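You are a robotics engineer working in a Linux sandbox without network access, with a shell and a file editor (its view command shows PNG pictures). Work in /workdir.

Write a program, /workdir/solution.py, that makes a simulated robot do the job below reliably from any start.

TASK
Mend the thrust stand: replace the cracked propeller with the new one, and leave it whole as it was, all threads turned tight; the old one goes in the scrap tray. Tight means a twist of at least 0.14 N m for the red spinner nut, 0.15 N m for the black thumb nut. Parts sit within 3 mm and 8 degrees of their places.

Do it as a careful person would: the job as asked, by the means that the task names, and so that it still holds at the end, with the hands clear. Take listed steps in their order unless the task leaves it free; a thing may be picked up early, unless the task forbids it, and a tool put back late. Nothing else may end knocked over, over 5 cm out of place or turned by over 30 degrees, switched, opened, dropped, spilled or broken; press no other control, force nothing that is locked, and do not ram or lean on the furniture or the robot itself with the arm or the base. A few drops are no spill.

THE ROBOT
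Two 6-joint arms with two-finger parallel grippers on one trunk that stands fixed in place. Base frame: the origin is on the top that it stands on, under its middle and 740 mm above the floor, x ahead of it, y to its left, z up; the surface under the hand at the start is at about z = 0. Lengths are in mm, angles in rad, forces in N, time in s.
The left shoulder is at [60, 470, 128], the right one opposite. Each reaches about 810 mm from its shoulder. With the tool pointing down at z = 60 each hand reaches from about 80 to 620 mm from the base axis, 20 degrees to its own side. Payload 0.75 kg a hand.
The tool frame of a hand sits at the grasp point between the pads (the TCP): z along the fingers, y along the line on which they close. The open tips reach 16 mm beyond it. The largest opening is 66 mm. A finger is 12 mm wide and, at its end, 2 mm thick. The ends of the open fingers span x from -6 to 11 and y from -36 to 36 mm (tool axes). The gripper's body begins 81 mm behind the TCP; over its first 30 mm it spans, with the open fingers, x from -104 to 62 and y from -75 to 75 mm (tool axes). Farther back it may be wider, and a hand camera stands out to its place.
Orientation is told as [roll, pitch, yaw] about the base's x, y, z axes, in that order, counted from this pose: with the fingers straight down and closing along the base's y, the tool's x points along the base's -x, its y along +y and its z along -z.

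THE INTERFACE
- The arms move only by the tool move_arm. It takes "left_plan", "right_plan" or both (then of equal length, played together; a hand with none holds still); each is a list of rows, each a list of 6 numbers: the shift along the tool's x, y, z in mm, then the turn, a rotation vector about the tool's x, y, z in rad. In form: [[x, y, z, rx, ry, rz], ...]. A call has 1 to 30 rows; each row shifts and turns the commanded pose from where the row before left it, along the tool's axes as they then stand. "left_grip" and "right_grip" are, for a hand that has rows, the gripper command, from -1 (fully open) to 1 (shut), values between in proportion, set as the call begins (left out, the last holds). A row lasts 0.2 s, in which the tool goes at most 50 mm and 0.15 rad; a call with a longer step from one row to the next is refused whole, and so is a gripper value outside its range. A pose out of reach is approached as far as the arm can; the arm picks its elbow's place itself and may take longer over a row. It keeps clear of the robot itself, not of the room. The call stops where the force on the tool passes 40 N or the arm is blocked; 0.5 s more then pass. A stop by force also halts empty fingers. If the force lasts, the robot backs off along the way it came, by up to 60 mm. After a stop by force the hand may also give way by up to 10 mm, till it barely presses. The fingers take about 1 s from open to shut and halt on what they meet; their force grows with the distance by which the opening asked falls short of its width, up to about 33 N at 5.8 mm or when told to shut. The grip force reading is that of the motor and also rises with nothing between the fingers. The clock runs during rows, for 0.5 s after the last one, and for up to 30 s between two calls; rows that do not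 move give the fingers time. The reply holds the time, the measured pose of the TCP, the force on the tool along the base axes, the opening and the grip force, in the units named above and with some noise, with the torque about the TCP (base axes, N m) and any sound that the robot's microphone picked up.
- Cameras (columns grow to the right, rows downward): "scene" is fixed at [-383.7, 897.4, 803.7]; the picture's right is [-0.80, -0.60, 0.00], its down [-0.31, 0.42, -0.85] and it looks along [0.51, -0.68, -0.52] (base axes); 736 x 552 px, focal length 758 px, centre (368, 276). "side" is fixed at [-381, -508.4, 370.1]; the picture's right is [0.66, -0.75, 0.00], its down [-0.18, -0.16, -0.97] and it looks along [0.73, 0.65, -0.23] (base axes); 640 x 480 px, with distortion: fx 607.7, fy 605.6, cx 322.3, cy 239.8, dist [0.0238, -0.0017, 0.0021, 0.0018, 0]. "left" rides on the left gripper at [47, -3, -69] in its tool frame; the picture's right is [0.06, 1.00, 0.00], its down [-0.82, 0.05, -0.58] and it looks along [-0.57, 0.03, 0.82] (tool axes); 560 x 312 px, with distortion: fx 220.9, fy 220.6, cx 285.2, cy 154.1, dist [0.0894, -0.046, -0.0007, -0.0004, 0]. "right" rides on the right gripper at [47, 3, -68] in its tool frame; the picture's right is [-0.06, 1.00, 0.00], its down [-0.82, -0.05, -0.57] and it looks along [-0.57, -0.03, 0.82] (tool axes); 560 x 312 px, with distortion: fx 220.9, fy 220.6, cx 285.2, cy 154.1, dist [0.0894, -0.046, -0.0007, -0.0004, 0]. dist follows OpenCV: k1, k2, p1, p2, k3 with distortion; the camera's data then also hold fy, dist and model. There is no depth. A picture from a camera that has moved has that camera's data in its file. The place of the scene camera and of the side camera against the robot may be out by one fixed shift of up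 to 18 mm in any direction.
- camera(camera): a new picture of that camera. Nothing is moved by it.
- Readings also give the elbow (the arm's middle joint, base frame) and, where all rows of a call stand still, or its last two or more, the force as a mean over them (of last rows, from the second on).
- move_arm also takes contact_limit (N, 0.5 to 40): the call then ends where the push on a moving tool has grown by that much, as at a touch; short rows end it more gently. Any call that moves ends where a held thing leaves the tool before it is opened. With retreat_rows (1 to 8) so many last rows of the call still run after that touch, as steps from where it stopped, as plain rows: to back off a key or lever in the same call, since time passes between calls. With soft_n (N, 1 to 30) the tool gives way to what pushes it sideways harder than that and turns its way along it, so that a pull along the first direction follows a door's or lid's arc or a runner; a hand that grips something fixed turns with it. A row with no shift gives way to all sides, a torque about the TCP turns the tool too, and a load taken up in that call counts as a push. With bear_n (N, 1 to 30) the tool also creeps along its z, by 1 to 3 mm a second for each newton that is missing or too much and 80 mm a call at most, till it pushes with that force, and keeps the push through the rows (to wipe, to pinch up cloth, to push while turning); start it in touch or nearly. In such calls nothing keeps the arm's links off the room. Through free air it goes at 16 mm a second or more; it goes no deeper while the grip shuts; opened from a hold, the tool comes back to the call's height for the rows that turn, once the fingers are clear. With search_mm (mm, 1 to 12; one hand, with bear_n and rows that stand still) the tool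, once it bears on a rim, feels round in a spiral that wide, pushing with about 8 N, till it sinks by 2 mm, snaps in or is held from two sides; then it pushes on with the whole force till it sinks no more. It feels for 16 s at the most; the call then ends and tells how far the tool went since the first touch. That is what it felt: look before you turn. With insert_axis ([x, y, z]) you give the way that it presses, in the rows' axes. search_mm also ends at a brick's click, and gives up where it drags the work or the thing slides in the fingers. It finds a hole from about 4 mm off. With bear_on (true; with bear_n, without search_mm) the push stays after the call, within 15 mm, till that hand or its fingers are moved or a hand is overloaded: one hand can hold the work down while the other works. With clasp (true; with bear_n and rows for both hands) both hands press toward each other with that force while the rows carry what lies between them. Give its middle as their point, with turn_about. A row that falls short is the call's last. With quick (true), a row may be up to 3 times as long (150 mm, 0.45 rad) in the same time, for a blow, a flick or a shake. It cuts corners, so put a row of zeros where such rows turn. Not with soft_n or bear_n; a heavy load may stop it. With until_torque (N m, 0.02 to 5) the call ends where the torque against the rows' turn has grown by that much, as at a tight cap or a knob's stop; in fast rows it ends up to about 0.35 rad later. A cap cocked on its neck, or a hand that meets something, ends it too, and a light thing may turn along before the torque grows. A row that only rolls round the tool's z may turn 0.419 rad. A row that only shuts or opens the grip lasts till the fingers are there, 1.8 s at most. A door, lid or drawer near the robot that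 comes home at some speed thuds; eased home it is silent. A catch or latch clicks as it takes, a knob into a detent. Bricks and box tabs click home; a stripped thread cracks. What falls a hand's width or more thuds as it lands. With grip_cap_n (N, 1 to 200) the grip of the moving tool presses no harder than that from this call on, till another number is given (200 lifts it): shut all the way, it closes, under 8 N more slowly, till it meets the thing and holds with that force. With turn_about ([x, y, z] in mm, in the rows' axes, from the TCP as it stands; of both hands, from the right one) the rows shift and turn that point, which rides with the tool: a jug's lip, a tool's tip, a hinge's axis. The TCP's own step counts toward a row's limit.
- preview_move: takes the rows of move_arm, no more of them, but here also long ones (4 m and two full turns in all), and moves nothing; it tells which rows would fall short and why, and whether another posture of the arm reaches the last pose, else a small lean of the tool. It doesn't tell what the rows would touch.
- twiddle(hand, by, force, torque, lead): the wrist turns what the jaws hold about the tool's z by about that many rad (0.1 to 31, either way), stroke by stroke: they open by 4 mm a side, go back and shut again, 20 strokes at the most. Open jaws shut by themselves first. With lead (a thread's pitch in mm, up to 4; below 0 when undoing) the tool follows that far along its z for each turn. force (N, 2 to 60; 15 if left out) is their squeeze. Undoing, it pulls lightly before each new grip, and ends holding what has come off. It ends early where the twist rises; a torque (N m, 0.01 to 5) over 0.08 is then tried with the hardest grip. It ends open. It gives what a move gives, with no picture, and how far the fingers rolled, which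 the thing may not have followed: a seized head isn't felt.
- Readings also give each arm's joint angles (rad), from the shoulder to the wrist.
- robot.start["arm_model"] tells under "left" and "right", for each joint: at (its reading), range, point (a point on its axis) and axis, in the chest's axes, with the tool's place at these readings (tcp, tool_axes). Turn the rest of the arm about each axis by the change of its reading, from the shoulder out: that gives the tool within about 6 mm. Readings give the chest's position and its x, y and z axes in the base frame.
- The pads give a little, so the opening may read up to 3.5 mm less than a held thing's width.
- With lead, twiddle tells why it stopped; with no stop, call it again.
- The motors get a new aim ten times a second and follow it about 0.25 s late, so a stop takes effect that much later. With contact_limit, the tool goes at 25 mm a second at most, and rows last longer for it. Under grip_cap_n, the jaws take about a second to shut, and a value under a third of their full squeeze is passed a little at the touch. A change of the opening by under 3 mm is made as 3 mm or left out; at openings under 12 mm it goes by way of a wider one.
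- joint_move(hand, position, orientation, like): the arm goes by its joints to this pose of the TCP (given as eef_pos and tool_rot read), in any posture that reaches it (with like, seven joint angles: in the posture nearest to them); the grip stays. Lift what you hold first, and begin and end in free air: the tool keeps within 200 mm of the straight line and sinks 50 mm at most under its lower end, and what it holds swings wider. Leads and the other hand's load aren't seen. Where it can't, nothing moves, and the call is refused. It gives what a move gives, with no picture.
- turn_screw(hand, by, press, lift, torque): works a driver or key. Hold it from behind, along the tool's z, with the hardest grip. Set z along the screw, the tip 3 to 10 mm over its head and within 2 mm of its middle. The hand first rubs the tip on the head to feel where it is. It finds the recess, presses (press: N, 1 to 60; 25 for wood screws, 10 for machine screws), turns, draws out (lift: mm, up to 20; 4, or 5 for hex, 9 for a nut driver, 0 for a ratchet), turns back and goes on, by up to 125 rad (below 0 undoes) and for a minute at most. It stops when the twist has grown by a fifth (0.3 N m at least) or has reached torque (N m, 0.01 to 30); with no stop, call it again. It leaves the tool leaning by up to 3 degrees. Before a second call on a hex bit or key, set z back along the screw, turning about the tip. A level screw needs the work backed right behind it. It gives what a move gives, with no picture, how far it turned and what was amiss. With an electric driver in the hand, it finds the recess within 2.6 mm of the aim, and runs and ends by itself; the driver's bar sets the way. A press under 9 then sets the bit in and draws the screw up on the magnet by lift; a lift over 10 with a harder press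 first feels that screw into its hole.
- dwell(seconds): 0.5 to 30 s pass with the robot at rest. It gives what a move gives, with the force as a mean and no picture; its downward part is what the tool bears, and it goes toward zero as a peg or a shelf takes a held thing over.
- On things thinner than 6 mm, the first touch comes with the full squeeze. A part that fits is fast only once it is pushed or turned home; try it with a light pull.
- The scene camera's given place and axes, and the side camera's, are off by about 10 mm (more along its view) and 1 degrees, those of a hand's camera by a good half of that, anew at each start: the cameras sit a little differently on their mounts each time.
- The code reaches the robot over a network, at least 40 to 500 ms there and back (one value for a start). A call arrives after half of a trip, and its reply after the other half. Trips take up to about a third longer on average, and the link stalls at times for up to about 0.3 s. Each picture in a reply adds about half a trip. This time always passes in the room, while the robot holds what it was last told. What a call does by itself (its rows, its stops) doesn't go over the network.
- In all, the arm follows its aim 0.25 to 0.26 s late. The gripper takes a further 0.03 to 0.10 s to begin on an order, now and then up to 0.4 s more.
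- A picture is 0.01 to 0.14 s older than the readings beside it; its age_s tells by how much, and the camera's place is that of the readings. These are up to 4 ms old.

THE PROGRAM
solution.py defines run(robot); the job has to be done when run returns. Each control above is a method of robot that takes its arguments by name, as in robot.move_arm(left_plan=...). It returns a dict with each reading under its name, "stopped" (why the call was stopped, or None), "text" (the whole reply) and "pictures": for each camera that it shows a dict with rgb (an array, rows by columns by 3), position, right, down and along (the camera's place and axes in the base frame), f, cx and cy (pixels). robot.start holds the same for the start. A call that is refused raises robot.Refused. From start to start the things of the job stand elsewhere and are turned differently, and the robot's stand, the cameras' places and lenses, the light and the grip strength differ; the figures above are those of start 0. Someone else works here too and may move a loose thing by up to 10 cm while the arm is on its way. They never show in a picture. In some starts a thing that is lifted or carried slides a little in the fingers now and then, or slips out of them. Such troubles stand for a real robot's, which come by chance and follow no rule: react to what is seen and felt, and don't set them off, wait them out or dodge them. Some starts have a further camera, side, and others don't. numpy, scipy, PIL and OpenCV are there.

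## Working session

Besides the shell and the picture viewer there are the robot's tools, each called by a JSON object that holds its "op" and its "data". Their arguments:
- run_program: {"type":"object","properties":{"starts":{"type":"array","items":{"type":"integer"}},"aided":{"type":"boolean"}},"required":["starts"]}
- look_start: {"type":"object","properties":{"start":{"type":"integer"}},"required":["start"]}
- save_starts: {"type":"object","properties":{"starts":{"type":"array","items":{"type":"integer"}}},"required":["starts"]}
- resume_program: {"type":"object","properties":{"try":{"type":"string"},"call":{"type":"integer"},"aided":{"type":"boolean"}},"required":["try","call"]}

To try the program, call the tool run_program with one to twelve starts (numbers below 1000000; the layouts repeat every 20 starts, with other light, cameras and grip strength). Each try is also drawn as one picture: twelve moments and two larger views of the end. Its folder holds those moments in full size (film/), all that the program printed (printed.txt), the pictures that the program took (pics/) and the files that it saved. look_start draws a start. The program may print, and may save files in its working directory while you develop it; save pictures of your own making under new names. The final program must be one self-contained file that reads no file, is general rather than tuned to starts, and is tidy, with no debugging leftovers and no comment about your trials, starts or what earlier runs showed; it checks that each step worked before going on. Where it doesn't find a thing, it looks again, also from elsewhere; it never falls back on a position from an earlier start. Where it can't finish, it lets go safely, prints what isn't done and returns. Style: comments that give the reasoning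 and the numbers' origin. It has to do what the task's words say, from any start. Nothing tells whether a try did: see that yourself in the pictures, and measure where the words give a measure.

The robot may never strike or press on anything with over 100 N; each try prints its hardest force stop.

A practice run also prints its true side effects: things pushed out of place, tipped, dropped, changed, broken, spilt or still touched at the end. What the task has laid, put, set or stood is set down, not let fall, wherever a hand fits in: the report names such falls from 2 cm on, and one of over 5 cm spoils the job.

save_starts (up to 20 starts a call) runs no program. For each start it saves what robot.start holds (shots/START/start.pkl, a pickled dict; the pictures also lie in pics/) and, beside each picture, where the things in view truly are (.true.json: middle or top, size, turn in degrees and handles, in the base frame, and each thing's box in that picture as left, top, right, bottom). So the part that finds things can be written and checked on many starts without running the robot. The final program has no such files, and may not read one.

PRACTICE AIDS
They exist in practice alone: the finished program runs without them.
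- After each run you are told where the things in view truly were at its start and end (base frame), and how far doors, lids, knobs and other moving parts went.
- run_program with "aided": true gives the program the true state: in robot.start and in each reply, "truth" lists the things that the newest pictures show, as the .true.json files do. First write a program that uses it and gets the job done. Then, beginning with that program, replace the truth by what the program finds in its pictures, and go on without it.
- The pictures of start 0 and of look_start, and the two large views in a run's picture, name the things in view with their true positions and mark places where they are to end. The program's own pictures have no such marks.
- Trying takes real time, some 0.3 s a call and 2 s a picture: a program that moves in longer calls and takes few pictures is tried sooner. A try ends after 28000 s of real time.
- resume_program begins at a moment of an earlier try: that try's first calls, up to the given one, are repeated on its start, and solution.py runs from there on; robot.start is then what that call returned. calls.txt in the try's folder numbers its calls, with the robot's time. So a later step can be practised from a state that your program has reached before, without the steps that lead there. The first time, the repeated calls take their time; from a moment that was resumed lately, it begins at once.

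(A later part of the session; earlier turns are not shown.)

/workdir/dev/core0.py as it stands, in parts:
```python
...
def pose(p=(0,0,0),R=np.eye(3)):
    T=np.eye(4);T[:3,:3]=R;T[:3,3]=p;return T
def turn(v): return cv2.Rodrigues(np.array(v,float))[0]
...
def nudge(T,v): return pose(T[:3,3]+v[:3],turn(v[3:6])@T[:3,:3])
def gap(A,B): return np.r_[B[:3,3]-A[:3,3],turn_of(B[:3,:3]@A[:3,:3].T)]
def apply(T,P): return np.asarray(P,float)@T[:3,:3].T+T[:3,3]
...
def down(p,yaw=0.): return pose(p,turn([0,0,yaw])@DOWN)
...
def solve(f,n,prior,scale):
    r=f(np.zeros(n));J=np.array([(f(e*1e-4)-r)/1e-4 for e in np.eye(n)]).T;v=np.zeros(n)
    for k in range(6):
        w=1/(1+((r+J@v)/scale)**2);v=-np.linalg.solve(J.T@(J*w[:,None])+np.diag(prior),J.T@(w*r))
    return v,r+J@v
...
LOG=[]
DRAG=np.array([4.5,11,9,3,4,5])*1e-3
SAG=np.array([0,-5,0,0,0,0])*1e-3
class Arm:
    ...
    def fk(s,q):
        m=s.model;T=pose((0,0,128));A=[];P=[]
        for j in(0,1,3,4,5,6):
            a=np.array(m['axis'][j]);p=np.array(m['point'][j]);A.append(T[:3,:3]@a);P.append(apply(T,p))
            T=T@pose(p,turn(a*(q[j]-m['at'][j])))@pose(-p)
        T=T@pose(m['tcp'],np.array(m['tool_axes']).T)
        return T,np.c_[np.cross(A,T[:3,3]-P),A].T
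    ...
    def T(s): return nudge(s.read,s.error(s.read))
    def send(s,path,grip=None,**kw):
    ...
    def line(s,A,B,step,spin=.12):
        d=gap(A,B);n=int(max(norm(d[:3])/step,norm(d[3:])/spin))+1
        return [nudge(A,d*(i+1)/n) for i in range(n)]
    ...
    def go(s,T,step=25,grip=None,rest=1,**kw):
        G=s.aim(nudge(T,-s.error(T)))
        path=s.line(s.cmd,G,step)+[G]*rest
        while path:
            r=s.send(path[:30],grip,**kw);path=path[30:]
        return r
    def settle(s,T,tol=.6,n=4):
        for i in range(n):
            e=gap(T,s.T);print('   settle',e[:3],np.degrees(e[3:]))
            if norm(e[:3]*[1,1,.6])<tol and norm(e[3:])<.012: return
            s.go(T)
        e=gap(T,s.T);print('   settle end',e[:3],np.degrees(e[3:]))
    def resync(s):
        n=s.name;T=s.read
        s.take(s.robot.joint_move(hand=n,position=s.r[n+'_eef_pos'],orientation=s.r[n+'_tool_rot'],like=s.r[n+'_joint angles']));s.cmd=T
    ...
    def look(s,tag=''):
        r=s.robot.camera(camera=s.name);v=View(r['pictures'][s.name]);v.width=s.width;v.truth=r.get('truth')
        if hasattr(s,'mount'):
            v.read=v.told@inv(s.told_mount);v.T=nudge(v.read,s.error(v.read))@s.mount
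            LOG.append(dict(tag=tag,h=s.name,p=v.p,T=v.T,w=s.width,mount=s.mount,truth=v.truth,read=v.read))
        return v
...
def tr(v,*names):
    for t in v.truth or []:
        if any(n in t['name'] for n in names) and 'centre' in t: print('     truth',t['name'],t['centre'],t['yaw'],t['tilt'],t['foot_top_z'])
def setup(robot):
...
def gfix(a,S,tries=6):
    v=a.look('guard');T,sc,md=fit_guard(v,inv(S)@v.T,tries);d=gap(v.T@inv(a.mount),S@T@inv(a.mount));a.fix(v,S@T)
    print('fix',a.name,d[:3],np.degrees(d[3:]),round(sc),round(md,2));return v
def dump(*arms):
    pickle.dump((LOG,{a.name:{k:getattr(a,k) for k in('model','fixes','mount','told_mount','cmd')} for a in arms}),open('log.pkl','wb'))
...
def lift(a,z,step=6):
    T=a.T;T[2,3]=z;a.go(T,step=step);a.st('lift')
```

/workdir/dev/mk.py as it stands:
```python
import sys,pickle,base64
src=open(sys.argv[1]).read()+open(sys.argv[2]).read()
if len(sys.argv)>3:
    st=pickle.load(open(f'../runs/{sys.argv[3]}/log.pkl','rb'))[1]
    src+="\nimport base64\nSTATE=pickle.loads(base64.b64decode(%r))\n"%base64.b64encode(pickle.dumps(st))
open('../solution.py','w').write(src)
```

```bash
cd /workdir/dev; head -2 ../runs/008_start6/printed.txt | cut -c1-420; cat > fr.py <<'EOF'
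from core0 import *
st=pickle.load(open('../shots/4/start.pkl','rb'))
class Rb: start=st
a=Arm(Rb,'right',st['arm_model'])
L=pickle.load(open('../runs/008_start6/log.pkl','rb'))
for i in list(range(2,14))+list(range(29,45))+list(range(56,68)):
    tag,C,Rd,q,F,M,t=L[i];J=a.fk(q)[1]
    print(np.round(np.linalg.solve(J,gap(L[i-1][2],Rd))*1000).astype(int),np.round(np.linalg.solve(J,gap(Rd,C))*1000).astype(int),(J.T@np.r_[F/1000,M]))
EOF
python3 fr.py
```

```text
{'stopped': None, 'text': 'every row is in reach', 'every row is in reach': '', 'truth': [{'name': 'new propeller', 'centre': [265.0, -375.0, 23.0], 'size': [178.0, 18.0, 10.0], 'yaw': -86.0, 'tilt': 0, 'foot_top_z': [18.0, 28.0]}, {'name': 'propeller washer', 'centre': [265.0, -100.0, 65.0], 'size': [22.0, 22.0, 9.0], 'yaw': -90.0, 'tilt': 0, 'foot_top_z': [60.0, 69.0]}, {'name': 'yellow wire guard', 'centre': [265.
{'stopped': None, 'text': 'right hand would fall short: row 1 (row 1: joint 5 at its end (1 is at the shoulder); short by 283.0 mm and 0.0 rad; no clear posture reaches the last pose from here)', 'right hand would fall short': 'row 1 (row 1: joint 5 at its end (1 is at the shoulder); short by 283.0 mm and 0.0 rad; no clear posture reaches the last pose from here)', 'truth': [{'name': 'new propeller', 'centre': [265.0
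[  4  -9  59   2 -35   5] [  5 -43  40   5 -21   7] [-0.16 -0.35 -1.14 -0.   -1.36 -0.08]
[ 1  2 -8 -2  9  0] [ -1 -48  53   7 -33   1] [-0.89  0.86  0.73 -0.3   0.39  0.  ]
[  0  -8  13   0 -10   0] [ -8 -47  50   7 -26  -7] [-0.56 -0.44 -1.33 -0.13 -1.56  0.05]
[  0 -28  71   0 -43  -2] [ -2 -43  41   7 -21   2] [ 0.13  0.11 -0.87  0.03 -1.2  -0.01]
[ -1   3 -33   1  23  -1] [ -9 -17  17   6 -16  -6] [-0.02  0.53  0.98 -0.02  0.94  0.04]
[  0  -2  26  -1 -15   0] [ -1 -40  34   8 -18   3] [-0.19 -0.61 -1.41 -0.05 -1.4  -0.03]
[   0  105 -262    1  141    2] [  0 -13  24   6 -18   2] [-0.1   0.07  0.66  0.02  0.97  0.01]
[   2  -80  206   -1 -111    3] [  6 -40  31   7 -15   7] [ 0.03 -0.91 -1.79  0.04 -1.51 -0.05]
[   0   99 -237    0  122   -1] [ -4 -20  38   7 -25  -2] [ 0.15  0.11  0.84  0.07  1.09 -0.02]
[-19   5  38   0 -28 -17] [ -6 -37  32   7 -17  -7] [-0.18 -0.7  -1.47 -0.04 -1.45  0.05]
[   0  161 -373   -2  198   -1] [ -1 -38  73   8 -45   0] [-0.26  0.67  0.9  -0.07  0.92  0.04]
[  6 -77 190   1 -97   4] [  4 -38  33   8 -19   5] [ 0.26 -0.42 -1.38  0.14 -1.43 -0.04]
[-1  1 -2  0 30  1] [  1 -12 -10   4   0  -3] [-0.14  0.61  0.51 -0.09  0.05 -0.04]
[  0  -4  27   0 -33  -2] [ -6 -14   5   4  -3  -9] [-0.16 -0.03 -1.05 -0.1  -0.75  0.05]
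[  1   8 -37   0  20   1] [ -2   8 -11   4  -1  -5] [-0.11  0.13  0.81 -0.04  0.5   0.  ]
[-1 -1 -6  1 13  0] [ 5 -3 -7  3  0  1] [-0.58  0.39  0.92 -0.31  0.45 -0.05]
[ 0  0 -1  0 -5  1] [-4  2 -3  3 -2 -8] [0.16 0.33 0.7  0.06 0.39 0.02]
[  3   6  12  -1 -33   2] [ 6  3  9  5 -2  3] [-0.19 -0.08  0.11 -0.13  0.17 -0.03]
[-1  0  7  1  5  0] [  1 -10   7   3   1  -3] [-0.05 -0.1  -0.74  0.   -0.55  0.04]
[ 0 -7 -5  0 35 -1] [ -6 -15 -10   3   0  -9] [-0.13  0.71  0.75 -0.06  0.17  0.  ]
[  1   0 -22  -1   9   2] [  4  -2 -12   4   3  -1] [-0.24  0.48  0.92 -0.13  0.44 -0.03]
[  0   1  41  -1 -43  -2] [ -8 -10   3   5  -3 -11] [ 0.59  0.05 -1.    0.26 -0.72  0.03]
[ -9   0 -25   2  19  -9] [ -6   6  -8   3  -2 -10] [-0.16 -0.15  0.77 -0.05  0.64  0.01]
[ 1  0 -9 -2 20  2] [  6 -10  -3   5  -2   1] [-0.25  0.9   0.57 -0.15 -0.08 -0.05]
[  2   0   2   1 -19   2] [ 6 -4 13  4 -7  1] [-0.23 -0.21 -0.47 -0.09 -0.2  -0.01]
[ 0  0  0  0 14  0] [ -3 -17   9   4  -3  -7] [-0.15  0.14 -0.91 -0.01 -0.77  0.02]
[ -5   0  38  -1 -48  -5] [ -9  -5   8   5  -4 -14] [ 0.4  -0.29 -0.79  0.24 -0.39  0.03]
[ 14  31 -68   1  39  12] [ 3  2 -5  4 -1  0] [ 0.03  0.57  1.27 -0.02  0.64 -0.09]
[ 12 -16  -2   0  45  14] [  1 -11  -8   8   4   0] [ 0.12  0.54  0.85  0.06  0.16 -0.03]
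[  5  18  18   2 -62   5] [ 4  8  9  5 -6  3] [-0.09 -0.57 -0.72 -0.1  -0.07 -0.05]
[  0   4 -22   1  30   1] [-6  4 -4  5 -1 -8] [0.15 0.25 0.82 0.16 0.33 0.08]
[ 1 -7 -1 -2 17  2] [-4 -9 -1  7  0 -7] [-0.21  0.32  0.29 -0.13 -0.07  0.01]
[  0  18 -21   0  -6   0] [ -7   5  -4   7  -4 -10] [-0.34  0.29  1.33 -0.22  0.72  0.03]
[ -1 -17  18   1  -2  -2] [-6 -8 13  6 -6 -9] [-0.07  0.   -0.94 -0.04 -0.55  0.02]
[-1 -1  1 -1  1 -4] [-14  -4   4   7  -2 -14] [ 0.14  0.03 -0.09  0.13 -0.09  0.05]
[ 16   2   3   1 -10  16] [ 1 -2 11  6 -6  0] [ 0.09 -0.33 -0.68  0.01 -0.18 -0.07]
[ 1 -6 -5 -1 29  2] [ -8  -9  -5   7   0 -10] [-0.01  0.58  0.88  0.04  0.17  0.05]
[-23  10   2   2 -38 -26] [-11   6  10   6  -5  -9] [ 0.05 -0.3  -0.37  0.06 -0.02  0.01]
[-27  26  -6   0  -8 -24] [-7  7 -7  6  0 -8] [0.21 0.2  1.1  0.15 0.58 0.  ]
[ 29 -17  20  -1  -5  29] [ 5 -7 12  6 -2  3] [-0.01  0.   -0.82 -0.11 -0.55 -0.07]
```

```bash
cd /workdir/dev; python3 - <<'EOF'
s=open('core0.py').read()
s=s.replace("DRAG=np.array([4.5,11,9,3,4,5])*1e-3\nSAG=np.array([0,-5,0,0,0,0])*1e-3","DRAG=np.array([4.5,9,8.5,2.5,2.5,4.5])*1e-3\nSAG=np.array([0,-4,0,0,0,0])*1e-3")
s=s.replace('''            s.go(T)
        e=gap''','''            was=s.read;s.go(T,step=8);s.learn(was)
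        e=gap''')
s=s.replace("e=gap(T,s.T);print('   settle',e[:3],np.degrees(e[3:]))","e=gap(T,s.T);print('   s',e[:3].round(1),end='')").replace("<.012: return","<.012: print();return")
s=s.replace('''    def resync(s):''','''    def learn(s,was):
        J=s.fk(s.q)[1];dq=np.linalg.solve(J,gap(was,s.read));lag=np.linalg.solve(J,gap(s.read,s.cmd))-SAG
        want=np.where(abs(dq)>.0025,DRAG*np.sign(dq),np.clip(lag,-DRAG,DRAG))
        s.cmd=nudge(s.cmd,-.6*J@(lag-want))
    def slack(s): return nudge(s.read,s.fk(s.q)[1]@SAG)
    def rolls(s,C,by,dz=0,rate=.41,to=None):
        n=int(abs(by)/rate)+1;d=np.r_[0,0,dz,0,0,0] if to is None else gap(C,to)
        return [nudge(C,d*k)@pose(R=turn([0,0,by*k])) for k in np.arange(1,n+1)/n]
    def room(s):
        T,J=s.fk(s.q);q=s.q[6]*np.sign(J[3:,5]@T[:3,2]);return -2.95-q,2.95-q
    def resync(s):''')
open('core0.py','w').write(s)
EOF
cat > e4.py <<'EOF'
def yaw_of(T): return np.arctan2(-T[1,0],-T[0,0])
def stroke(a,p,sg,by=9,w=36,lead=1):
    t0=time.time();lo,hi=a.room();back=hi if sg<0 else lo
    a.send([a.cmd]*2+a.rolls(a.cmd,back),w)
    a.settle(down(p,yaw_of(a.T)),tol=1.2,n=2)
    C=a.slack();by=sg*min(by,5.85)
    a.send([C]*3+a.rolls(C,by,-by*lead/6.283),0);a.st('stroke %.0f'%(time.time()-t0));return by
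def undo(a,p,name,w):
    tot=0
    for k in range(14):
        tot-=stroke(a,p+[0,0,min(tot/6.283,8)],-1,w=w);tr(a.look('undo'),name)
        if tot>(35 if name=='thumb' else 20):
            z=a.read[2,3];C=a.cmd;a.send(a.line(C,nudge(C,[0,0,18,0,0,0]),5));a.st('pull')
            if a.read[2,3]-z>6: break
            a.send(a.line(a.cmd,C,6))
    a.go(down(p+[0,0,35],yaw_of(a.T)),step=6);a.st('up');tr(a.look('held'),name)
    a.send(a.rolls(a.cmd,2.9));
def run(robot):
    S=pose([315,0,0]);L,R=setup(robot)
    at=lambda x,y,z,yaw=0:down(apply(S,[x,y,z]),yaw)
    try:
      for a,sg,spot in((R,-1,(400,-200)),(L,1,(190,100))):
        a.go(at(-40,sg*90,170));gfix(a,S)
        a.go(at(0,sg*112,125));gfix(a,S,2);a.settle(at(0,sg*112,118))
        a.go(at(0,sg*112,96),step=8);a.settle(at(0,sg*112,96));v=gfix(a,S,1);a.st()
        a.send([a.slack()]*4,0);a.st('gripped')
        if a is R:
          for d in [-.04]*3+[-.1]*5+[.1]*9+[.1]*3:
            a.send(a.rolls(a.cmd,d));print(d,round(np.degrees(yaw_of(a.T)),1),a.moment,[t['yaw'] for t in a.r['truth'] if 'thumb' in t['name']])
        undo(a,apply(S,[0,sg*112,96]),'thumb',36)
        a.go(at(-30,sg*130,130));gfix(a,S,1)
        a.go(down([*spot,130]));a.go(down([*spot,40]));a.settle(down([*spot,32]),n=2);tr(a.look('held'),'thumb');a.go(down([*spot,20]),step=4);a.st();tr(a.look('held'),'thumb');a.send([a.slack()]*3,40);lift(a,60);tr(a.look('parked'),'thumb');lift(a,160,25)
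        a.go(at(-10,sg*112,130),grip=66);a.go(at(-10,sg*112,110));gfix(a,S,1);lift(a,150,20)
        a.go(down([200,sg*280,160]))
      a=R
      a.go(at(0,0,160),grip=44);gfix(a,S,2);a.settle(at(0,0,145),n=2);a.go(at(0,0,120),step=8);a.settle(at(0,0,120),n=2);gfix(a,S,1)
      a.send([a.slack()]*4,0);a.st();tr(a.look('heldguard'),'guard');lift(a,140,4);tr(a.look('heldguard'),'guard');lift(a,195,10);tr(a.look('heldguard'),'guard')
      a.go(down([110,-210,195]),step=20);a.go(down([110,-210,110]));a.go(down([110,-210,84]),step=5);a.st();a.send([a.slack()]*3,44);lift(a,150,15);tr(a.look('parkedguard'),'guard')
      a.go(at(-60,-30,160),grip=66);a.look('bare')
      a.go(at(0,0,160));a.look('bare');a.go(at(0,0,125),grip=40);a.settle(at(0,0,120),n=2);a.look('bare')
      a.go(at(0,0,89),step=8);a.settle(at(0,0,89),n=3);a.look('bare')
      undo(a,apply(S,[0,0,89]),'spinner',38)
      a.go(at(0,0,130));a.look('bare');a.go(at(-30,0,130));a.look('bare')
      spot=(400,-270)
      a.go(down([*spot,130]));a.go(down([*spot,40]));a.settle(down([*spot,32]),n=2);tr(a.look('held'),'spinner');a.go(down([*spot,19]),step=4);a.st();a.send([a.slack()]*3,40);lift(a,60);tr(a.look('parked'),'spinner');lift(a,150,25)
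      a.go(at(-50,0,150),grip=66);a.look('bare');a.go(at(-50,0,100));a.look('bare');a.go(at(0,0,120),grip=36);a.settle(at(0,0,110),n=2);a.look('bare')
    finally: dump(L,R)
EOF
python3 mk.py core0.py e4.py
```

```text
(no output)
```

{"op": "run_program", "data": {"starts": [24], "aided": true}}

```text
start 24: the program ran to its end; ended at 388 s after 249 calls; force stops 0; side effects: none; picture: runs/009_start24/film.png
truly, at the start (base frame, mm): new propeller middle [315.0, -275.0, 23.0], turned -86.0 degrees; propeller washer middle [315.0, 0.0, 65.0], turned -90.0 degrees; yellow wire guard middle [315.0, 0.0, 77.0], turned -90.0 degrees; red spinner nut middle [315.0, 0.0, 82.0], turned -90.0 degrees; black thumb nut middle [315.0, 112.0, 83.0], turned -90.0 degrees; black thumb nut middle [315.0, -112.0, 83.0], turned -90.0 degrees; cracked propeller middle [315.0, 0.0, 55.0], turned -90.0 degrees; scrap top [297.0, 233.0, 4.0], turned -164.0 degrees; scrap tray middle [297.0, 233.0, 14.0], turned -164.0 degrees; thrust stand leaflet middle [578.0, 90.0, 133.0], turned -100.0 degrees
truly, at the end (base frame, mm): new propeller middle [315.0, -275.0, 23.0], turned -86.0 degrees; propeller washer middle [315.0, 0.0, 65.0], turned -90.0 degrees; yellow wire guard middle [111.0, -210.0, 41.0], turned -89.0 degrees; red spinner nut middle [399.0, -267.0, 13.0], turned -139.0 degrees; black thumb nut middle [192.0, 96.0, 9.0], turned -3.0 degrees; black thumb nut middle [401.0, -198.0, 9.0], turned -141.0 degrees; cracked propeller middle [315.0, 0.0, 55.0], turned -90.0 degrees; scrap top [297.0, 233.0, 4.0], turned -164.0 degrees; scrap tray middle [297.0, 233.0, 14.0], turned -164.0 degrees; thrust stand leaflet middle [578.0,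 90.0, 133.0], turned -100.0 degrees
1 1.6 4. ]   s [0.6 1.1 2.2]   settle end [ 0.78  0.1  -2.33] [-0.04 -0.05  0.64]
stroke 14 right t 311.9 [ 315.47    0.17   88.93   -0.05   -0.02 -131.89] w 23.8 33.0 F [-1.7 -0.3 -2.6] [-0.02 -0.21 -0.04]
     truth red spinner nut [315.0, 0.0, 85.0] -163.0 0 [72.0, 97.0]
   s [ 0.6 -0.2 -1. ]
stroke 11 right t 320.5 [ 315.76    0.97   91.46   -0.05    0.14 -132.36] w 24.0 33.3 F [ 1.8  4.  -0.3] [ 0.05 -0.04 -0.04]
     truth red spinner nut [315.0, 0.0, 86.0] 170.0 0 [73.0, 98.0]
pull right t 322.0 [ 314.95    0.16   93.18    0.07   -0.54 -131.67] w 23.1 33.2 F [  3.1   5.3 -21.4] [ 0.32 -0.01  0.  ]
   s [-0.1 -0.2 -0.4]
stroke 10 right t 332.2 [ 314.55   -0.54   93.28    0.01   -0.43 -132.87] w 24.8 32.8 F [-1.  -1.  -1.9] [-0.03 -0.14 -0.04]
     truth red spinner nut [315.0, 0.0, 87.0] 137.0 0 [74.0, 99.0]
pull right t 333.7 [ 314.14   -0.65   94.29    0.13   -1.28 -131.95] w 24.8 33.6 F [  1.1   1.8 -21.9] [ 0.22 -0.06 -0.04]
   s [-0.7 -0.5 -1.2]
stroke 10 right t 343.5 [ 314.55   -0.44   93.58    0.01   -0.66 -133.04] w 23.0 32.8 F [-0.3  0.3 -0.3] [ 0.03 -0.21 -0.05]
     truth red spinner nut [315.0, 0.0, 88.0] 113.0 0 [75.0, 100.0]
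pull right t 345.0 [ 314.45   -0.44   93.98    0.12   -1.46 -132.46] w 23.1 33.0 F [  1.8   5.3 -18. ] [ 0.19 -0.11 -0.05]
   s [-1.8 -1.1  1.4]   s [-0.1 -0.6  0.1]
stroke 9 right t 356.2 [ 315.24   -0.35   96.92    0.01   -0.26 -133.05] w 24.8 32.6 F [ 2.5  4.5 -0.2] [ 0.02  0.02 -0.04]
     truth red spinner nut [316.0, 0.0, 90.0] 89.0 1 [78.0, 103.0]
pull right t 357.7 [ 314.09   -1.8   110.06    0.26   -0.95 -132.27] w 24.8 33.5 F [ 0.6 -0.8 -1.3] [-0.01  0.   -0.02]
up right t 359.1 [ 315.14    0.97  124.63   -0.11   -0.03 -131.72] w 24.8 32.6 F [ 0.9  0.2 -2.6] [ 0.05 -0.06 -0.04]
     truth red spinner nut [316.0, 2.0, 118.0] 90.0 0 [106.0, 131.0]
   s [ 2.4  2.1 10.5]   s [2.1 2.1 2.4]   settle end [1.25 0.58 0.95] [0.51 0.04 0.25]
     truth red spinner nut [400.0, -268.0, 27.0] -138.0 0 [15.0, 40.0]
 right t 374.1 [ 400.38 -269.08   19.36    0.18   -0.01    0.15] w 24.8 32.3 F [0.8 0.  1. ] [0.04 0.05 0.02]
lift right t 377.7 [ 401.08 -266.29   58.94    0.36    0.42    0.21] w 39.8 0.0 F [ 0.2  0.6 -1. ] [-0.02 -0.05  0.  ]
     truth red spinner nut [399.0, -267.0, 13.0] -139.0 0 [0.0, 25.0]
lift right t 379.5 [ 403.8  -263.49  150.46    0.46    0.56    0.15] w 39.8 0.1 F [ 0.6 -0.3 -1.1] [ 0.01 -0.05 -0.05]
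   s [ 1.9 -0.5  8.9]   s [ 0.5 -0.8 -1. ]   settle end [ 0.51  0.35 -1.22] [ 0.05 -0.21  0.05]
```

```bash
cd /workdir; ls dev runs; cat runs/009_start24/printed.txt | head -200
```

```text
dev:
D1.pkl
D2.pkl
F1.pkl
core0.py
e1.py
e2.py
e3.py
e4.py
fing0.py
fing1.py
fitguard.py
fr.py
guard2.py
kin1.py
kin2.py
kin3.py
lib.py
mk.py
mont.py
o.txt
v1.py
v2.py

runs:
002_start0
003_start0
004_start19
004_start24
004_start4
005_start19
005_start24
005_start4
006_start4
007_start4
008_start24
008_start6
009_start24
left mount [-1.19  7.75  7.62 -0.01  0.    0.  ] 371 0.10980555088039384
right mount [  5.23   0.21 -10.31  -0.     0.01   0.01] 408 0.10404419496482381
fix right [-1.15 -1.14  3.07] [ 0.49  0.2  -1.52] 315 0.37
fix right [ 1.01  0.03 -0.75] [-0.1  -0.    0.33] 118 0.4
   s [1.1 1.8 6.9]   s [ 1.  -0.1  0.4]   s [0.5 0.1 0.4]
   s [-0.3  0.5  1. ]   s [-0.4 -0.2  0.3]
fix right [-0.12  0.15 -0.55] [0.29 0.11 0.  ] 77 0.6
 right t 27.4 [ 314.49 -112.06   95.87    0.28    0.21   -0.02] w 40.0 0.0 F [-0.8 -1.5  0.4] [ 0.   -0.04 -0.03]
gripped right t 28.9 [ 314.49 -113.46   96.07   -0.06    0.26   -0.02] w 22.8 33.5 F [ 1.  -0.4  0.5] [-0.1   0.04  0.  ]
-0.04 1.9 [-0.04 -0.1  -0.09] [-90.0, -88.0]
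-0.04 4.0 [ 0.04 -0.08 -0.08] [-90.0, -86.0]
-0.04 6.1 [-0.02 -0.07 -0.06] [-90.0, -84.0]
-0.1 11.9 [-0.15 -0.13 -0.05] [-90.0, -78.0]
-0.1 18.1 [-0.07 -0.16 -0.08] [-90.0, -72.0]
-0.1 23.4 [-0.09 -0.14 -0.09] [-90.0, -67.0]
-0.1 29.2 [-0.06 -0.16 -0.08] [-90.0, -61.0]
-0.1 35.0 [-0.01 -0.12 -0.07] [-90.0, -55.0]
0.1 30.2 [0.   0.19 0.07] [-90.0, -60.0]
0.1 24.3 [0.04 0.24 0.05] [-90.0, -66.0]
0.1 18.6 [0.07 0.08 0.06] [-90.0, -71.0]
0.1 13.2 [0.   0.05 0.08] [-90.0, -77.0]
0.1 7.4 [0.19 0.03 0.06] [-90.0, -83.0]
0.1 1.9 [0.23 0.01 0.12] [-90.0, -88.0]
0.1 -4.0 [0.11 0.12 0.1 ] [-90.0, -94.0]
0.1 -9.8 [0.   0.03 0.16] [-90.0, -100.0]
0.1 -15.5 [ 0.23 -0.05  0.21] [-90.0, -105.0]
0.1 -20.8 [0.11 0.   0.25] [-90.0, -111.0]
0.1 -26.5 [0.   0.   0.31] [-90.0, -116.0]
0.1 -32.3 [0.01 0.02 0.25] [-90.0, -116.0]
   s [0.3 0.8 0.1]
stroke 15 right t 51.1 [ 315.88 -112.55   97.04   -0.19    0.15 -141.5 ] w 22.8 33.3 F [-0.2 -1.7 -3.2] [-0.11 -0.19 -0.02]
     truth black thumb nut [315.0, 112.0, 83.0] -90.0 0 [74.0, 92.0]
     truth black thumb nut [315.0, -112.0, 84.0] -141.0 0 [75.0, 93.0]
   s [0.1 0.7 0.3]
stroke 19 right t 59.6 [ 316.48 -112.25   98.15   -0.3     0.17 -139.44] w 21.2 32.8 F [ 1.6  1.2 -2.8] [-0.19 -0.22 -0.05]
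     truth black thumb nut [315.0, 112.0, 83.0] -90.0 0 [74.0, 92.0]
     truth black thumb nut [315.0, -112.0, 85.0] -165.0 0 [76.0, 94.0]
   s [0.4 1.5 1.9]   s [-0.4 -1.1  0.5]
stroke 14 right t 69.4 [ 314.77 -113.36   98.86    0.1    -0.29 -139.33] w 22.8 33.6 F [ 0.3 -1.1 -3.5] [ 0.09 -0.13  0.  ]
     truth black thumb nut [315.0, 112.0, 83.0] -90.0 0 [74.0, 92.0]
     truth black thumb nut [315.0, -112.0, 86.0] 168.0 0 [77.0, 95.0]
   s [-0.1 -0.4  1.4]
stroke 7 right t 78.0 [ 315.57 -113.06  101.18    0.11   -0.24 -139.45] w 21.6 33.2 F [-0.3 -0.5 -2.3] [-0.04 -0.19 -0.04]
     truth black thumb nut [315.0, 112.0, 83.0] -90.0 0 [74.0, 92.0]
     truth black thumb nut [315.0, -112.0, 87.0] 147.0 0 [78.0, 96.0]
   s [-0.  -1.   2.3]   s [-0.3 -0.6  0. ]
stroke 9 right t 87.6 [ 316.27 -111.96  100.57    0.11    0.17 -139.05] w 21.4 32.9 F [ 2.   1.3 -5.3] [ 0.05 -0.04 -0.01]
     truth black thumb nut [315.0, 112.0, 83.0] -90.0 0 [74.0, 92.0]
     truth black thumb nut [315.0, -112.0, 88.0] 114.0 0 [79.0, 97.0]
   s [-0.  -1.2  0.9]   s [-0.9  0.2  0.9]
stroke 10 right t 97.6 [ 316.26 -112.06  102.6     0.11    0.06 -138.71] w 22.4 33.3 F [ 1.8  1.5 -5. ] [-0.02 -0.16  0.  ]
     truth black thumb nut [315.0, 112.0, 83.0] -90.0 0 [74.0, 92.0]
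     truth black thumb nut [315.0, -112.0, 89.0] 91.0 0 [79.0, 98.0]
pull right t 99.1 [ 315.34 -112.47  106.13    0.24   -0.92 -138.36] w 21.4 32.8 F [  4.1   5.1 -22.5] [ 0.14 -0.12 -0.04]
   s [0.3 2.  4.6]   s [-0.1  0.1  1.4]
stroke 9 right t 110.0 [ 315.65 -112.07  104.82    0.23    0.11 -138.71] w 22.8 33.0 F [-0.4 -1.3  0.2] [-0.02  0.05  0.01]
     truth black thumb nut [315.0, 112.0, 83.0] -90.0 0 [74.0, 92.0]
     truth black thumb nut [315.0, -112.0, 91.0] 80.0 1 [81.0, 100.0]
pull right t 111.5 [ 314.99 -112.59  116.85    0.37   -0.47 -138.68] w 22.8 33.2 F [ 0.3  0.  -2. ] [ 0.   -0.03 -0.05]
up right t 112.9 [ 315.2  -111.03  131.82    0.23    0.1  -138.33] w 22.8 33.1 F [ 0.1  0.5 -1.9] [ 0.02 -0.02 -0.01]
     truth black thumb nut [315.0, 112.0, 83.0] -90.0 0 [74.0, 92.0]
     truth black thumb nut [315.0, -111.0, 118.0] 81.0 1 [108.0, 127.0]
fix right [-0.78 -0.01 -0.36] [-0.02 -0.15 -0.31] 133 0.37
   s [ 0.9  2.8 11.7]   s [0.8 2.6 4. ]   settle end [0.41 0.1  0.39] [ 0.14 -0.06  0.42]
     truth black thumb nut [315.0, 112.0, 83.0] -90.0 0 [74.0, 92.0]
     truth black thumb nut [401.0, -198.0, 19.0] -141.0 1 [9.0, 28.0]
 right t 125.6 [ 400.24 -199.38   22.93    0.26   -0.17   -0.08] w 22.8 32.9 F [-0.1 -1.   6.3] [-0.04  0.1   0.06]
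     truth black thumb nut [315.0, 112.0, 83.0] -90.0 0 [74.0, 92.0]
     truth black thumb nut [401.0, -198.0, 9.0] -141.0 1 [0.0, 18.0]
lift right t 129.4 [ 401.34 -198.35   59.89   -0.01    0.16   -0.14] w 39.8 0.1 F [ 1.1  0.1 -2.5] [-0.03 -0.02  0.03]
     truth black thumb nut [315.0, 112.0, 83.0] -90.0 0 [74.0, 92.0]
     truth black thumb nut [401.0, -198.0, 9.0] -141.0 0 [0.0, 18.0]
lift right t 131.1 [ 403.16 -196.2   159.4    -0.16    0.03   -0.45] w 39.8 0.1 F [ 0.3  0.8 -1.4] [ 0.02 -0.01 -0.02]
fix right [ 0.07 -0.22 -0.01] [ 0.21  0.16 -0.04] 136 0.46
lift right t 135.9 [ 303.82 -108.42  147.76   -0.17   -0.33    0.06] w 65.6 0.0 F [-0.2  0.2 -1.7] [ 0.05 -0.02  0.03]
fix left [-3.12 -0.14  1.88] [-1.85  0.91 -0.04] 399 0.25
fix left [ 0.57  0.05 -0.94] [-0.02 -0.21  0.16] 128 0.25
   s [ 2.8 -0.9  5.4]   s [ 1.5 -1.2  1. ]   s [ 0.2  0.5 -0.1]
   s [ 0.7 -0.1 -1. ]   s [-0.1 -0.4 -1.2]   s [ 1.2 -0.7  0.1]   s [ 0.2  0.7 -1.3]   settle end [-0.11 -0.19  0.54] [0.09 0.27 0.13]
fix left [-0.16  0.26 -0.26] [-0.2   0.03  0.09] 98 0.3
 left t 151.1 [314.78 111.99  96.35  -0.05   0.29   0.19] w 40.0 0.1 F [-0.2  0.9 -0.9] [-0.01 -0.02 -0.02]
gripped left t 152.6 [315.49 113.29  96.35   0.24   0.06   0.2 ] w 22.8 33.5 F [1.  0.5 2.7] [ 0.13  0.06 -0.03]
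   s [1.  0.2 0.6]
stroke 13 left t 160.0 [315.48 112.47  97.23   0.    -0.06 110.67] w 22.8 33.3 F [-1.   1.1 -1.6] [-0.03  0.25 -0.02]
     truth black thumb nut [315.0, 112.0, 84.0] -115.0 0 [75.0, 93.0]
     truth black thumb nut [401.0, -198.0, 9.0] -141.0 0 [0.0, 18.0]
   s [1.  0.9 0.7]   s [0.9 0.4 0.1]
stroke 17 left t 169.5 [315.38 112.37  97.44  -0.02  -0.04 111.87] w 21.2 33.2 F [ 1.   1.5 -1.4] [-0.06  0.16 -0.03]
     truth black thumb nut [315.0, 112.0, 85.0] -139.0 0 [76.0, 94.0]
     truth black thumb nut [401.0, -198.0, 9.0] -141.0 0 [0.0, 18.0]
   s [0.6 1.  0.1]
stroke 13 left t 178.1 [315.07 113.37  98.95   0.15  -0.27 111.87] w 22.8 33.0 F [0.3 0.2 1.6] [-0.04  0.24 -0.09]
     truth black thumb nut [315.0, 112.0, 86.0] -164.0 0 [77.0, 95.0]
     truth black thumb nut [401.0, -198.0, 9.0] -141.0 0 [0.0, 18.0]
   s [0.5 1.1 0.8]   s [-0.4  1.  -1.3]   settle end [ 0.47 -0.44  2.59] [ 0.04  0.   -0.06]
stroke 11 left t 188.6 [315.46 111.46 102.08  -0.02   0.13 111.87] w 21.6 33.0 F [ 1.2 -2.1 -5.4] [-0.03  0.2  -0.04]
     truth black thumb nut [315.0, 112.0, 87.0] 172.0 0 [78.0, 96.0]
     truth black thumb nut [401.0, -198.0, 9.0] -141.0 0 [0.0, 18.0]
   s [0.1 0.2 3. ]   s [ 1.  -0.5  0.6]
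stroke 10 left t 198.7 [315.77 111.96 100.66  -0.09   0.08 111.64] w 22.1 33.3 F [ 2.4 -0.2 -3.3] [-0.06  0.14 -0.03]
     truth black thumb nut [315.0, 112.0, 88.0] 146.0 0 [79.0, 97.0]
     truth black thumb nut [401.0, -198.0, 9.0] -141.0 0 [0.0, 18.0]
   s [0.9 0.4 0.4]
stroke 10 left t 207.7 [315.27 112.06 102.07   0.03  -0.1  111.64] w 22.3 33.6 F [ 0.4  0.2 -5.8] [-0.04  0.19 -0.06]
     truth black thumb nut [315.0, 112.0, 89.0] 123.0 0 [80.0, 98.0]
     truth black thumb nut [401.0, -198.0, 9.0] -141.0 0 [0.0, 18.0]
pull left t 209.2 [314.96 113.15 103.99   0.04  -0.91 112.02] w 21.2 32.9 F [  3.5  -5.  -26.2] [-0.17 -0.07 -0.07]
   s [-0.   0.3  1.4]
stroke 10 left t 219.9 [315.06 112.65 103.89  -0.14  -0.22 111.69] w 22.8 32.8 F [ 1.5 -1.1 -0.2] [-0.04 -0.01 -0.01]
     truth black thumb nut [315.0, 112.0, 90.0] 108.0 1 [80.0, 99.0]
     truth black thumb nut [401.0, -198.0, 9.0] -141.0 0 [0.0, 18.0]
pull left t 221.4 [313.93 113.82 116.8    0.05  -1.11 112.22] w 22.8 33.0 F [ 0.4 -0.2 -1.9] [ 0.    0.01 -0.06]
up left t 222.8 [314.19 112.27 131.73   0.12  -0.28 112.26] w 22.8 32.5 F [-0.2 -0.3 -1.1] [-0.03 -0.06  0.02]
     truth black thumb nut [314.0, 112.0, 117.0] 108.0 1 [108.0, 127.0]
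     truth black thumb nut [401.0, -198.0, 9.0] -141.0 0 [0.0, 18.0]
fix left [-0.48  0.29 -0.66] [-0.09 -0.09  0.02] 120 0.24
   s [-1.4 -1.3  9.3]   s [-1.3 -0.6  1.9]   settle end [-1.32  1.09 -0.07] [ 0.41  0.   -0.04]
     truth black thumb nut [189.0, 99.0, 18.0] -3.0 1 [9.0, 27.0]
     truth black thumb nut [401.0, -198.0, 9.0] -141.0 0 [0.0, 18.0]
 left t 234.6 [190.53  97.8   22.71  -0.1   -0.23   0.03] w 22.8 32.8 F [-0.7  0.1  6.4] [ 0.04  0.05 -0.04]
     truth black thumb nut [191.0, 96.0, 9.0] -3.0 1 [0.0, 18.0]
     truth black thumb nut [401.0, -198.0, 9.0] -141.0 0 [0.0, 18.0]
lift left t 238.3 [191.98  95.74  60.74  -0.1   -0.24   0.05] w 39.8 0.1 F [-0.1 -0.1 -1.7] [-0.03 -0.02  0.03]
     truth black thumb nut [192.0, 96.0, 9.0] -3.0 0 [0.0, 18.0]
     truth black thumb nut [401.0, -198.0, 9.0] -141.0 0 [0.0, 18.0]
lift left t 240.1 [192.69  93.11 160.04  -0.41  -0.34   0.13] w 39.8 0.1 F [ 0.  -0.3 -2.1] [-0.04 -0.04  0.01]
fix left [ 0.05 -0.13 -0.19] [0.04 0.01 0.13] 182 0.27
lift left t 244.6 [306.09 109.45 147.71  -0.37   0.24   0.08] w 65.8 0.1 F [ 0.1 -0.6 -2.5] [-0.02 -0.01  0.  ]
fix right [-0.33  1.08  0.28] [-0.12 -0.12 -0.29] 370 0.31
   s [ 3.1  2.9 16.4]   s [ 1.8  0.2 -6.1]   settle end [-0.24  0.04 -2.07] [-0.32  0.07 -0.08]
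   s [0.8 1.6 3.3]   s [0.7 1.6 3.3]   settle end [ 0.3   0.52 -1.21] [-0.03  0.04  0.1 ]
fix right [-0.17  0.54 -0.24] [-0.14 -0.04 -0.09] 309 0.47
 right t 258.0 [314.66   1.12 119.42  -0.13  -0.22   0.02] w 25.2 33.0 F [ 0.2 -0.2  0.4] [ 0.05  0.   -0.01]
     truth yellow wire guard [315.0, 1.0, 77.0] -90.0 0 [35.0, 119.0]
lift right t 260.4 [314.58   1.19 142.72  -0.09  -0.24   0.34] w 25.2 32.7 F [-1.2 -1.3 -2.4] [-0.04 -0.03 -0.03]
     truth yellow wire guard [315.0, 1.0, 100.0] -90.0 0 [58.0, 142.0]
lift right t 262.3 [313.58   0.35 197.4    0.28  -0.46   0.29] w 25.2 32.8 F [-2.6 -5.  -4.6] [-0.01  0.   -0.02]
     truth yellow wire guard [314.0, 0.0, 154.0] -90.0 0 [111.0, 197.0]
 right t 269.8 [ 109.75 -211.57   83.68    0.26   -0.61    0.37] w 25.2 33.3 F [-0.3 -0.6  0.1] [-0.05  0.02 -0.03]
lift right t 272.8 [ 112.12 -211.52  153.41    1.9    -2.1     0.95] w 44.0 0.1 F [ 0.   1.1 -1.9] [ 0.03 -0.02 -0.02]
     truth yellow wire guard [111.0, -210.0, 41.0] -89.0 0 [-1.0, 83.0]
   s [-1.6  1.   2.6]   s [-1.6  0.9 -1.5]   settle end [-0.54  0.61 -1.49] [-0.24 -0.1   0.26]
   s [-0.5  0.6  4.6]   s [-0.7 -0.5  0.5]   s [-1.6  0.5  4.4]   settle end [0.37 0.7  2.67] [ 0.3  -0.36 -0.21]
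   s [2.  0.6 0.9]   s [ 0.4 -0.7  0. ]
stroke 12 right t 292.9 [ 314.26   -0.74   90.04    0.     -0.26 -133.44] w 23.1 32.9 F [ 0.  -1.8 -2.1] [ 0.11 -0.14 -0.06]
     truth red spinner nut [315.0, 0.0, 83.0] -114.0 0 [70.0, 95.0]
   s [0.2 0.5 1.7]
stroke 12 right t 301.4 [ 315.26    0.06   92.17   -0.1    -0.25 -132.07] w 24.7 33.4 F [0.1 1.  1.2] [-0.19 -0.02 -0.06]
     truth red spinner nut [315.0, 0.0, 84.0] -140.0 0 [71.0, 96.0]
   s [1.1 1.6 4. ]   s [0.6 1.1 2.2]   settle end [ 0.78  0.1  -2.33] [-0.04 -0.05  0.64]
stroke 14 right t 311.9 [ 315.47    0.17   88.93   -0.05   -0.02 -131.89] w 23.8 33.0 F [-1.7 -0.3 -2.6] [-0.02 -0.21 -0.04]
     truth red spinner nut [315.0, 0.0, 85.0] -163.0 0 [72.0, 97.0]
   s [ 0.6 -0.2 -1. ]
stroke 11 right t 320.5 [ 315.76    0.97   91.46   -0.05    0.14 -132.36] w 24.0 33.3 F [ 1.8  4.  -0.3] [ 0.05 -0.04 -0.04]
     truth red spinner nut [315.0, 0.0, 86.0] 170.0 0 [73.0, 98.0]
pull right t 322.0 [ 314.95    0.16   93.18    0.07   -0.54 -131.67] w 23.1 33.2 F [  3.1   5.3 -21.4] [ 0.32 -0.01  0.  ]
   s [-0.1 -0.2 -0.4]
stroke 10 right t 332.2 [ 314.55   -0.54   93.28    0.01   -0.43 -132.87] w 24.8 32.8 F [-1.  -1.  -1.9] [-0.03 -0.14 -0.04]
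     truth red spinner nut [315.0, 0.0, 87.0] 137.0 0 [74.0, 99.0]
pull right t 333.7 [ 314.14   -0.65   94.29    0.13   -1.28 -131.95] w 24.8 33.6 F [  1.1   1.8 -21.9] [ 0.22 -0.06 -0.04]
   s [-0.7 -0.5 -1.2]
stroke 10 right t 343.5 [ 314.55   -0.44   93.58    0.01   -0.66 -133.04] w 23.0 32.8 F [-0.3  0.3 -0.3] [ 0.03 -0.21 -0.05]
     truth red spinner nut [315.0, 0.0, 88.0] 113.0 0 [75.0, 100.0]
pull right t 345.0 [ 314.45   -0.44   93.98    0.12   -1.46 -132.46] w 23.1 33.0 F [  1.8   5.3 -18. ] [ 0.19 -0.11 -0.05]
   s [-1.8 -1.1  1.4]   s [-0.1 -0.6  0.1]
stroke 9 right t 356.2 [ 315.24   -0.35   96.92    0.01   -0.26 -133.05] w 24.8 32.6 F [ 2.5  4.5 -0.2] [ 0.02  0.02 -0.04]
     truth red spinner nut [316.0, 0.0, 90.0] 89.0 1 [78.0, 103.0]
pull right t 357.7 [ 314.09   -1.8   110.06    0.26   -0.95 -132.27] w 24.8 33.5 F [ 0.6 -0.8 -1.3] [-0.01  0.   -0.02]
up right t 359.1 [ 315.14    0.97  124.63   -0.11   -0.03 -131.72] w 24.8 32.6 F [ 0.9  0.2 -2.6] [ 0.05 -0.06 -0.04]
     truth red spinner nut [316.0, 2.0, 118.0] 90.0 0 [106.0, 131.0]
   s [ 2.4  2.1 10.5]   s [2.1 2.1 2.4]   settle end [1.25 0.58 0.95] [0.51 0.04 0.25]
     truth red spinner nut [400.0, -268.0, 27.0] -138.0 0 [15.0, 40.0]
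 right t 374.1 [ 400.38 -269.08   19.36    0.18   -0.01    0.15] w 24.8 32.3 F [0.8 0.  1. ] [0.04 0.05 0.02]
lift right t 377.7 [ 401.08 -266.29   58.94    0.36    0.42    0.21] w 39.8 0.0 F [ 0.2  0.6 -1. ] [-0.02 -0.05  0.  ]
     truth red spinner nut [399.0, -267.0, 13.0] -139.0 0 [0.0, 25.0]
lift right t 379.5 [ 403.8  -263.49  150.46    0.46    0.56    0.15] w 39.8 0.1 F [ 0.6 -0.3 -1.1] [ 0.01 -0.05 -0.05]
   s [ 1.9 -0.5  8.9]   s [ 0.5 -0.8 -1. ]   settle end [ 0.51  0.35 -1.22] [ 0.05 -0.21  0.05]
```

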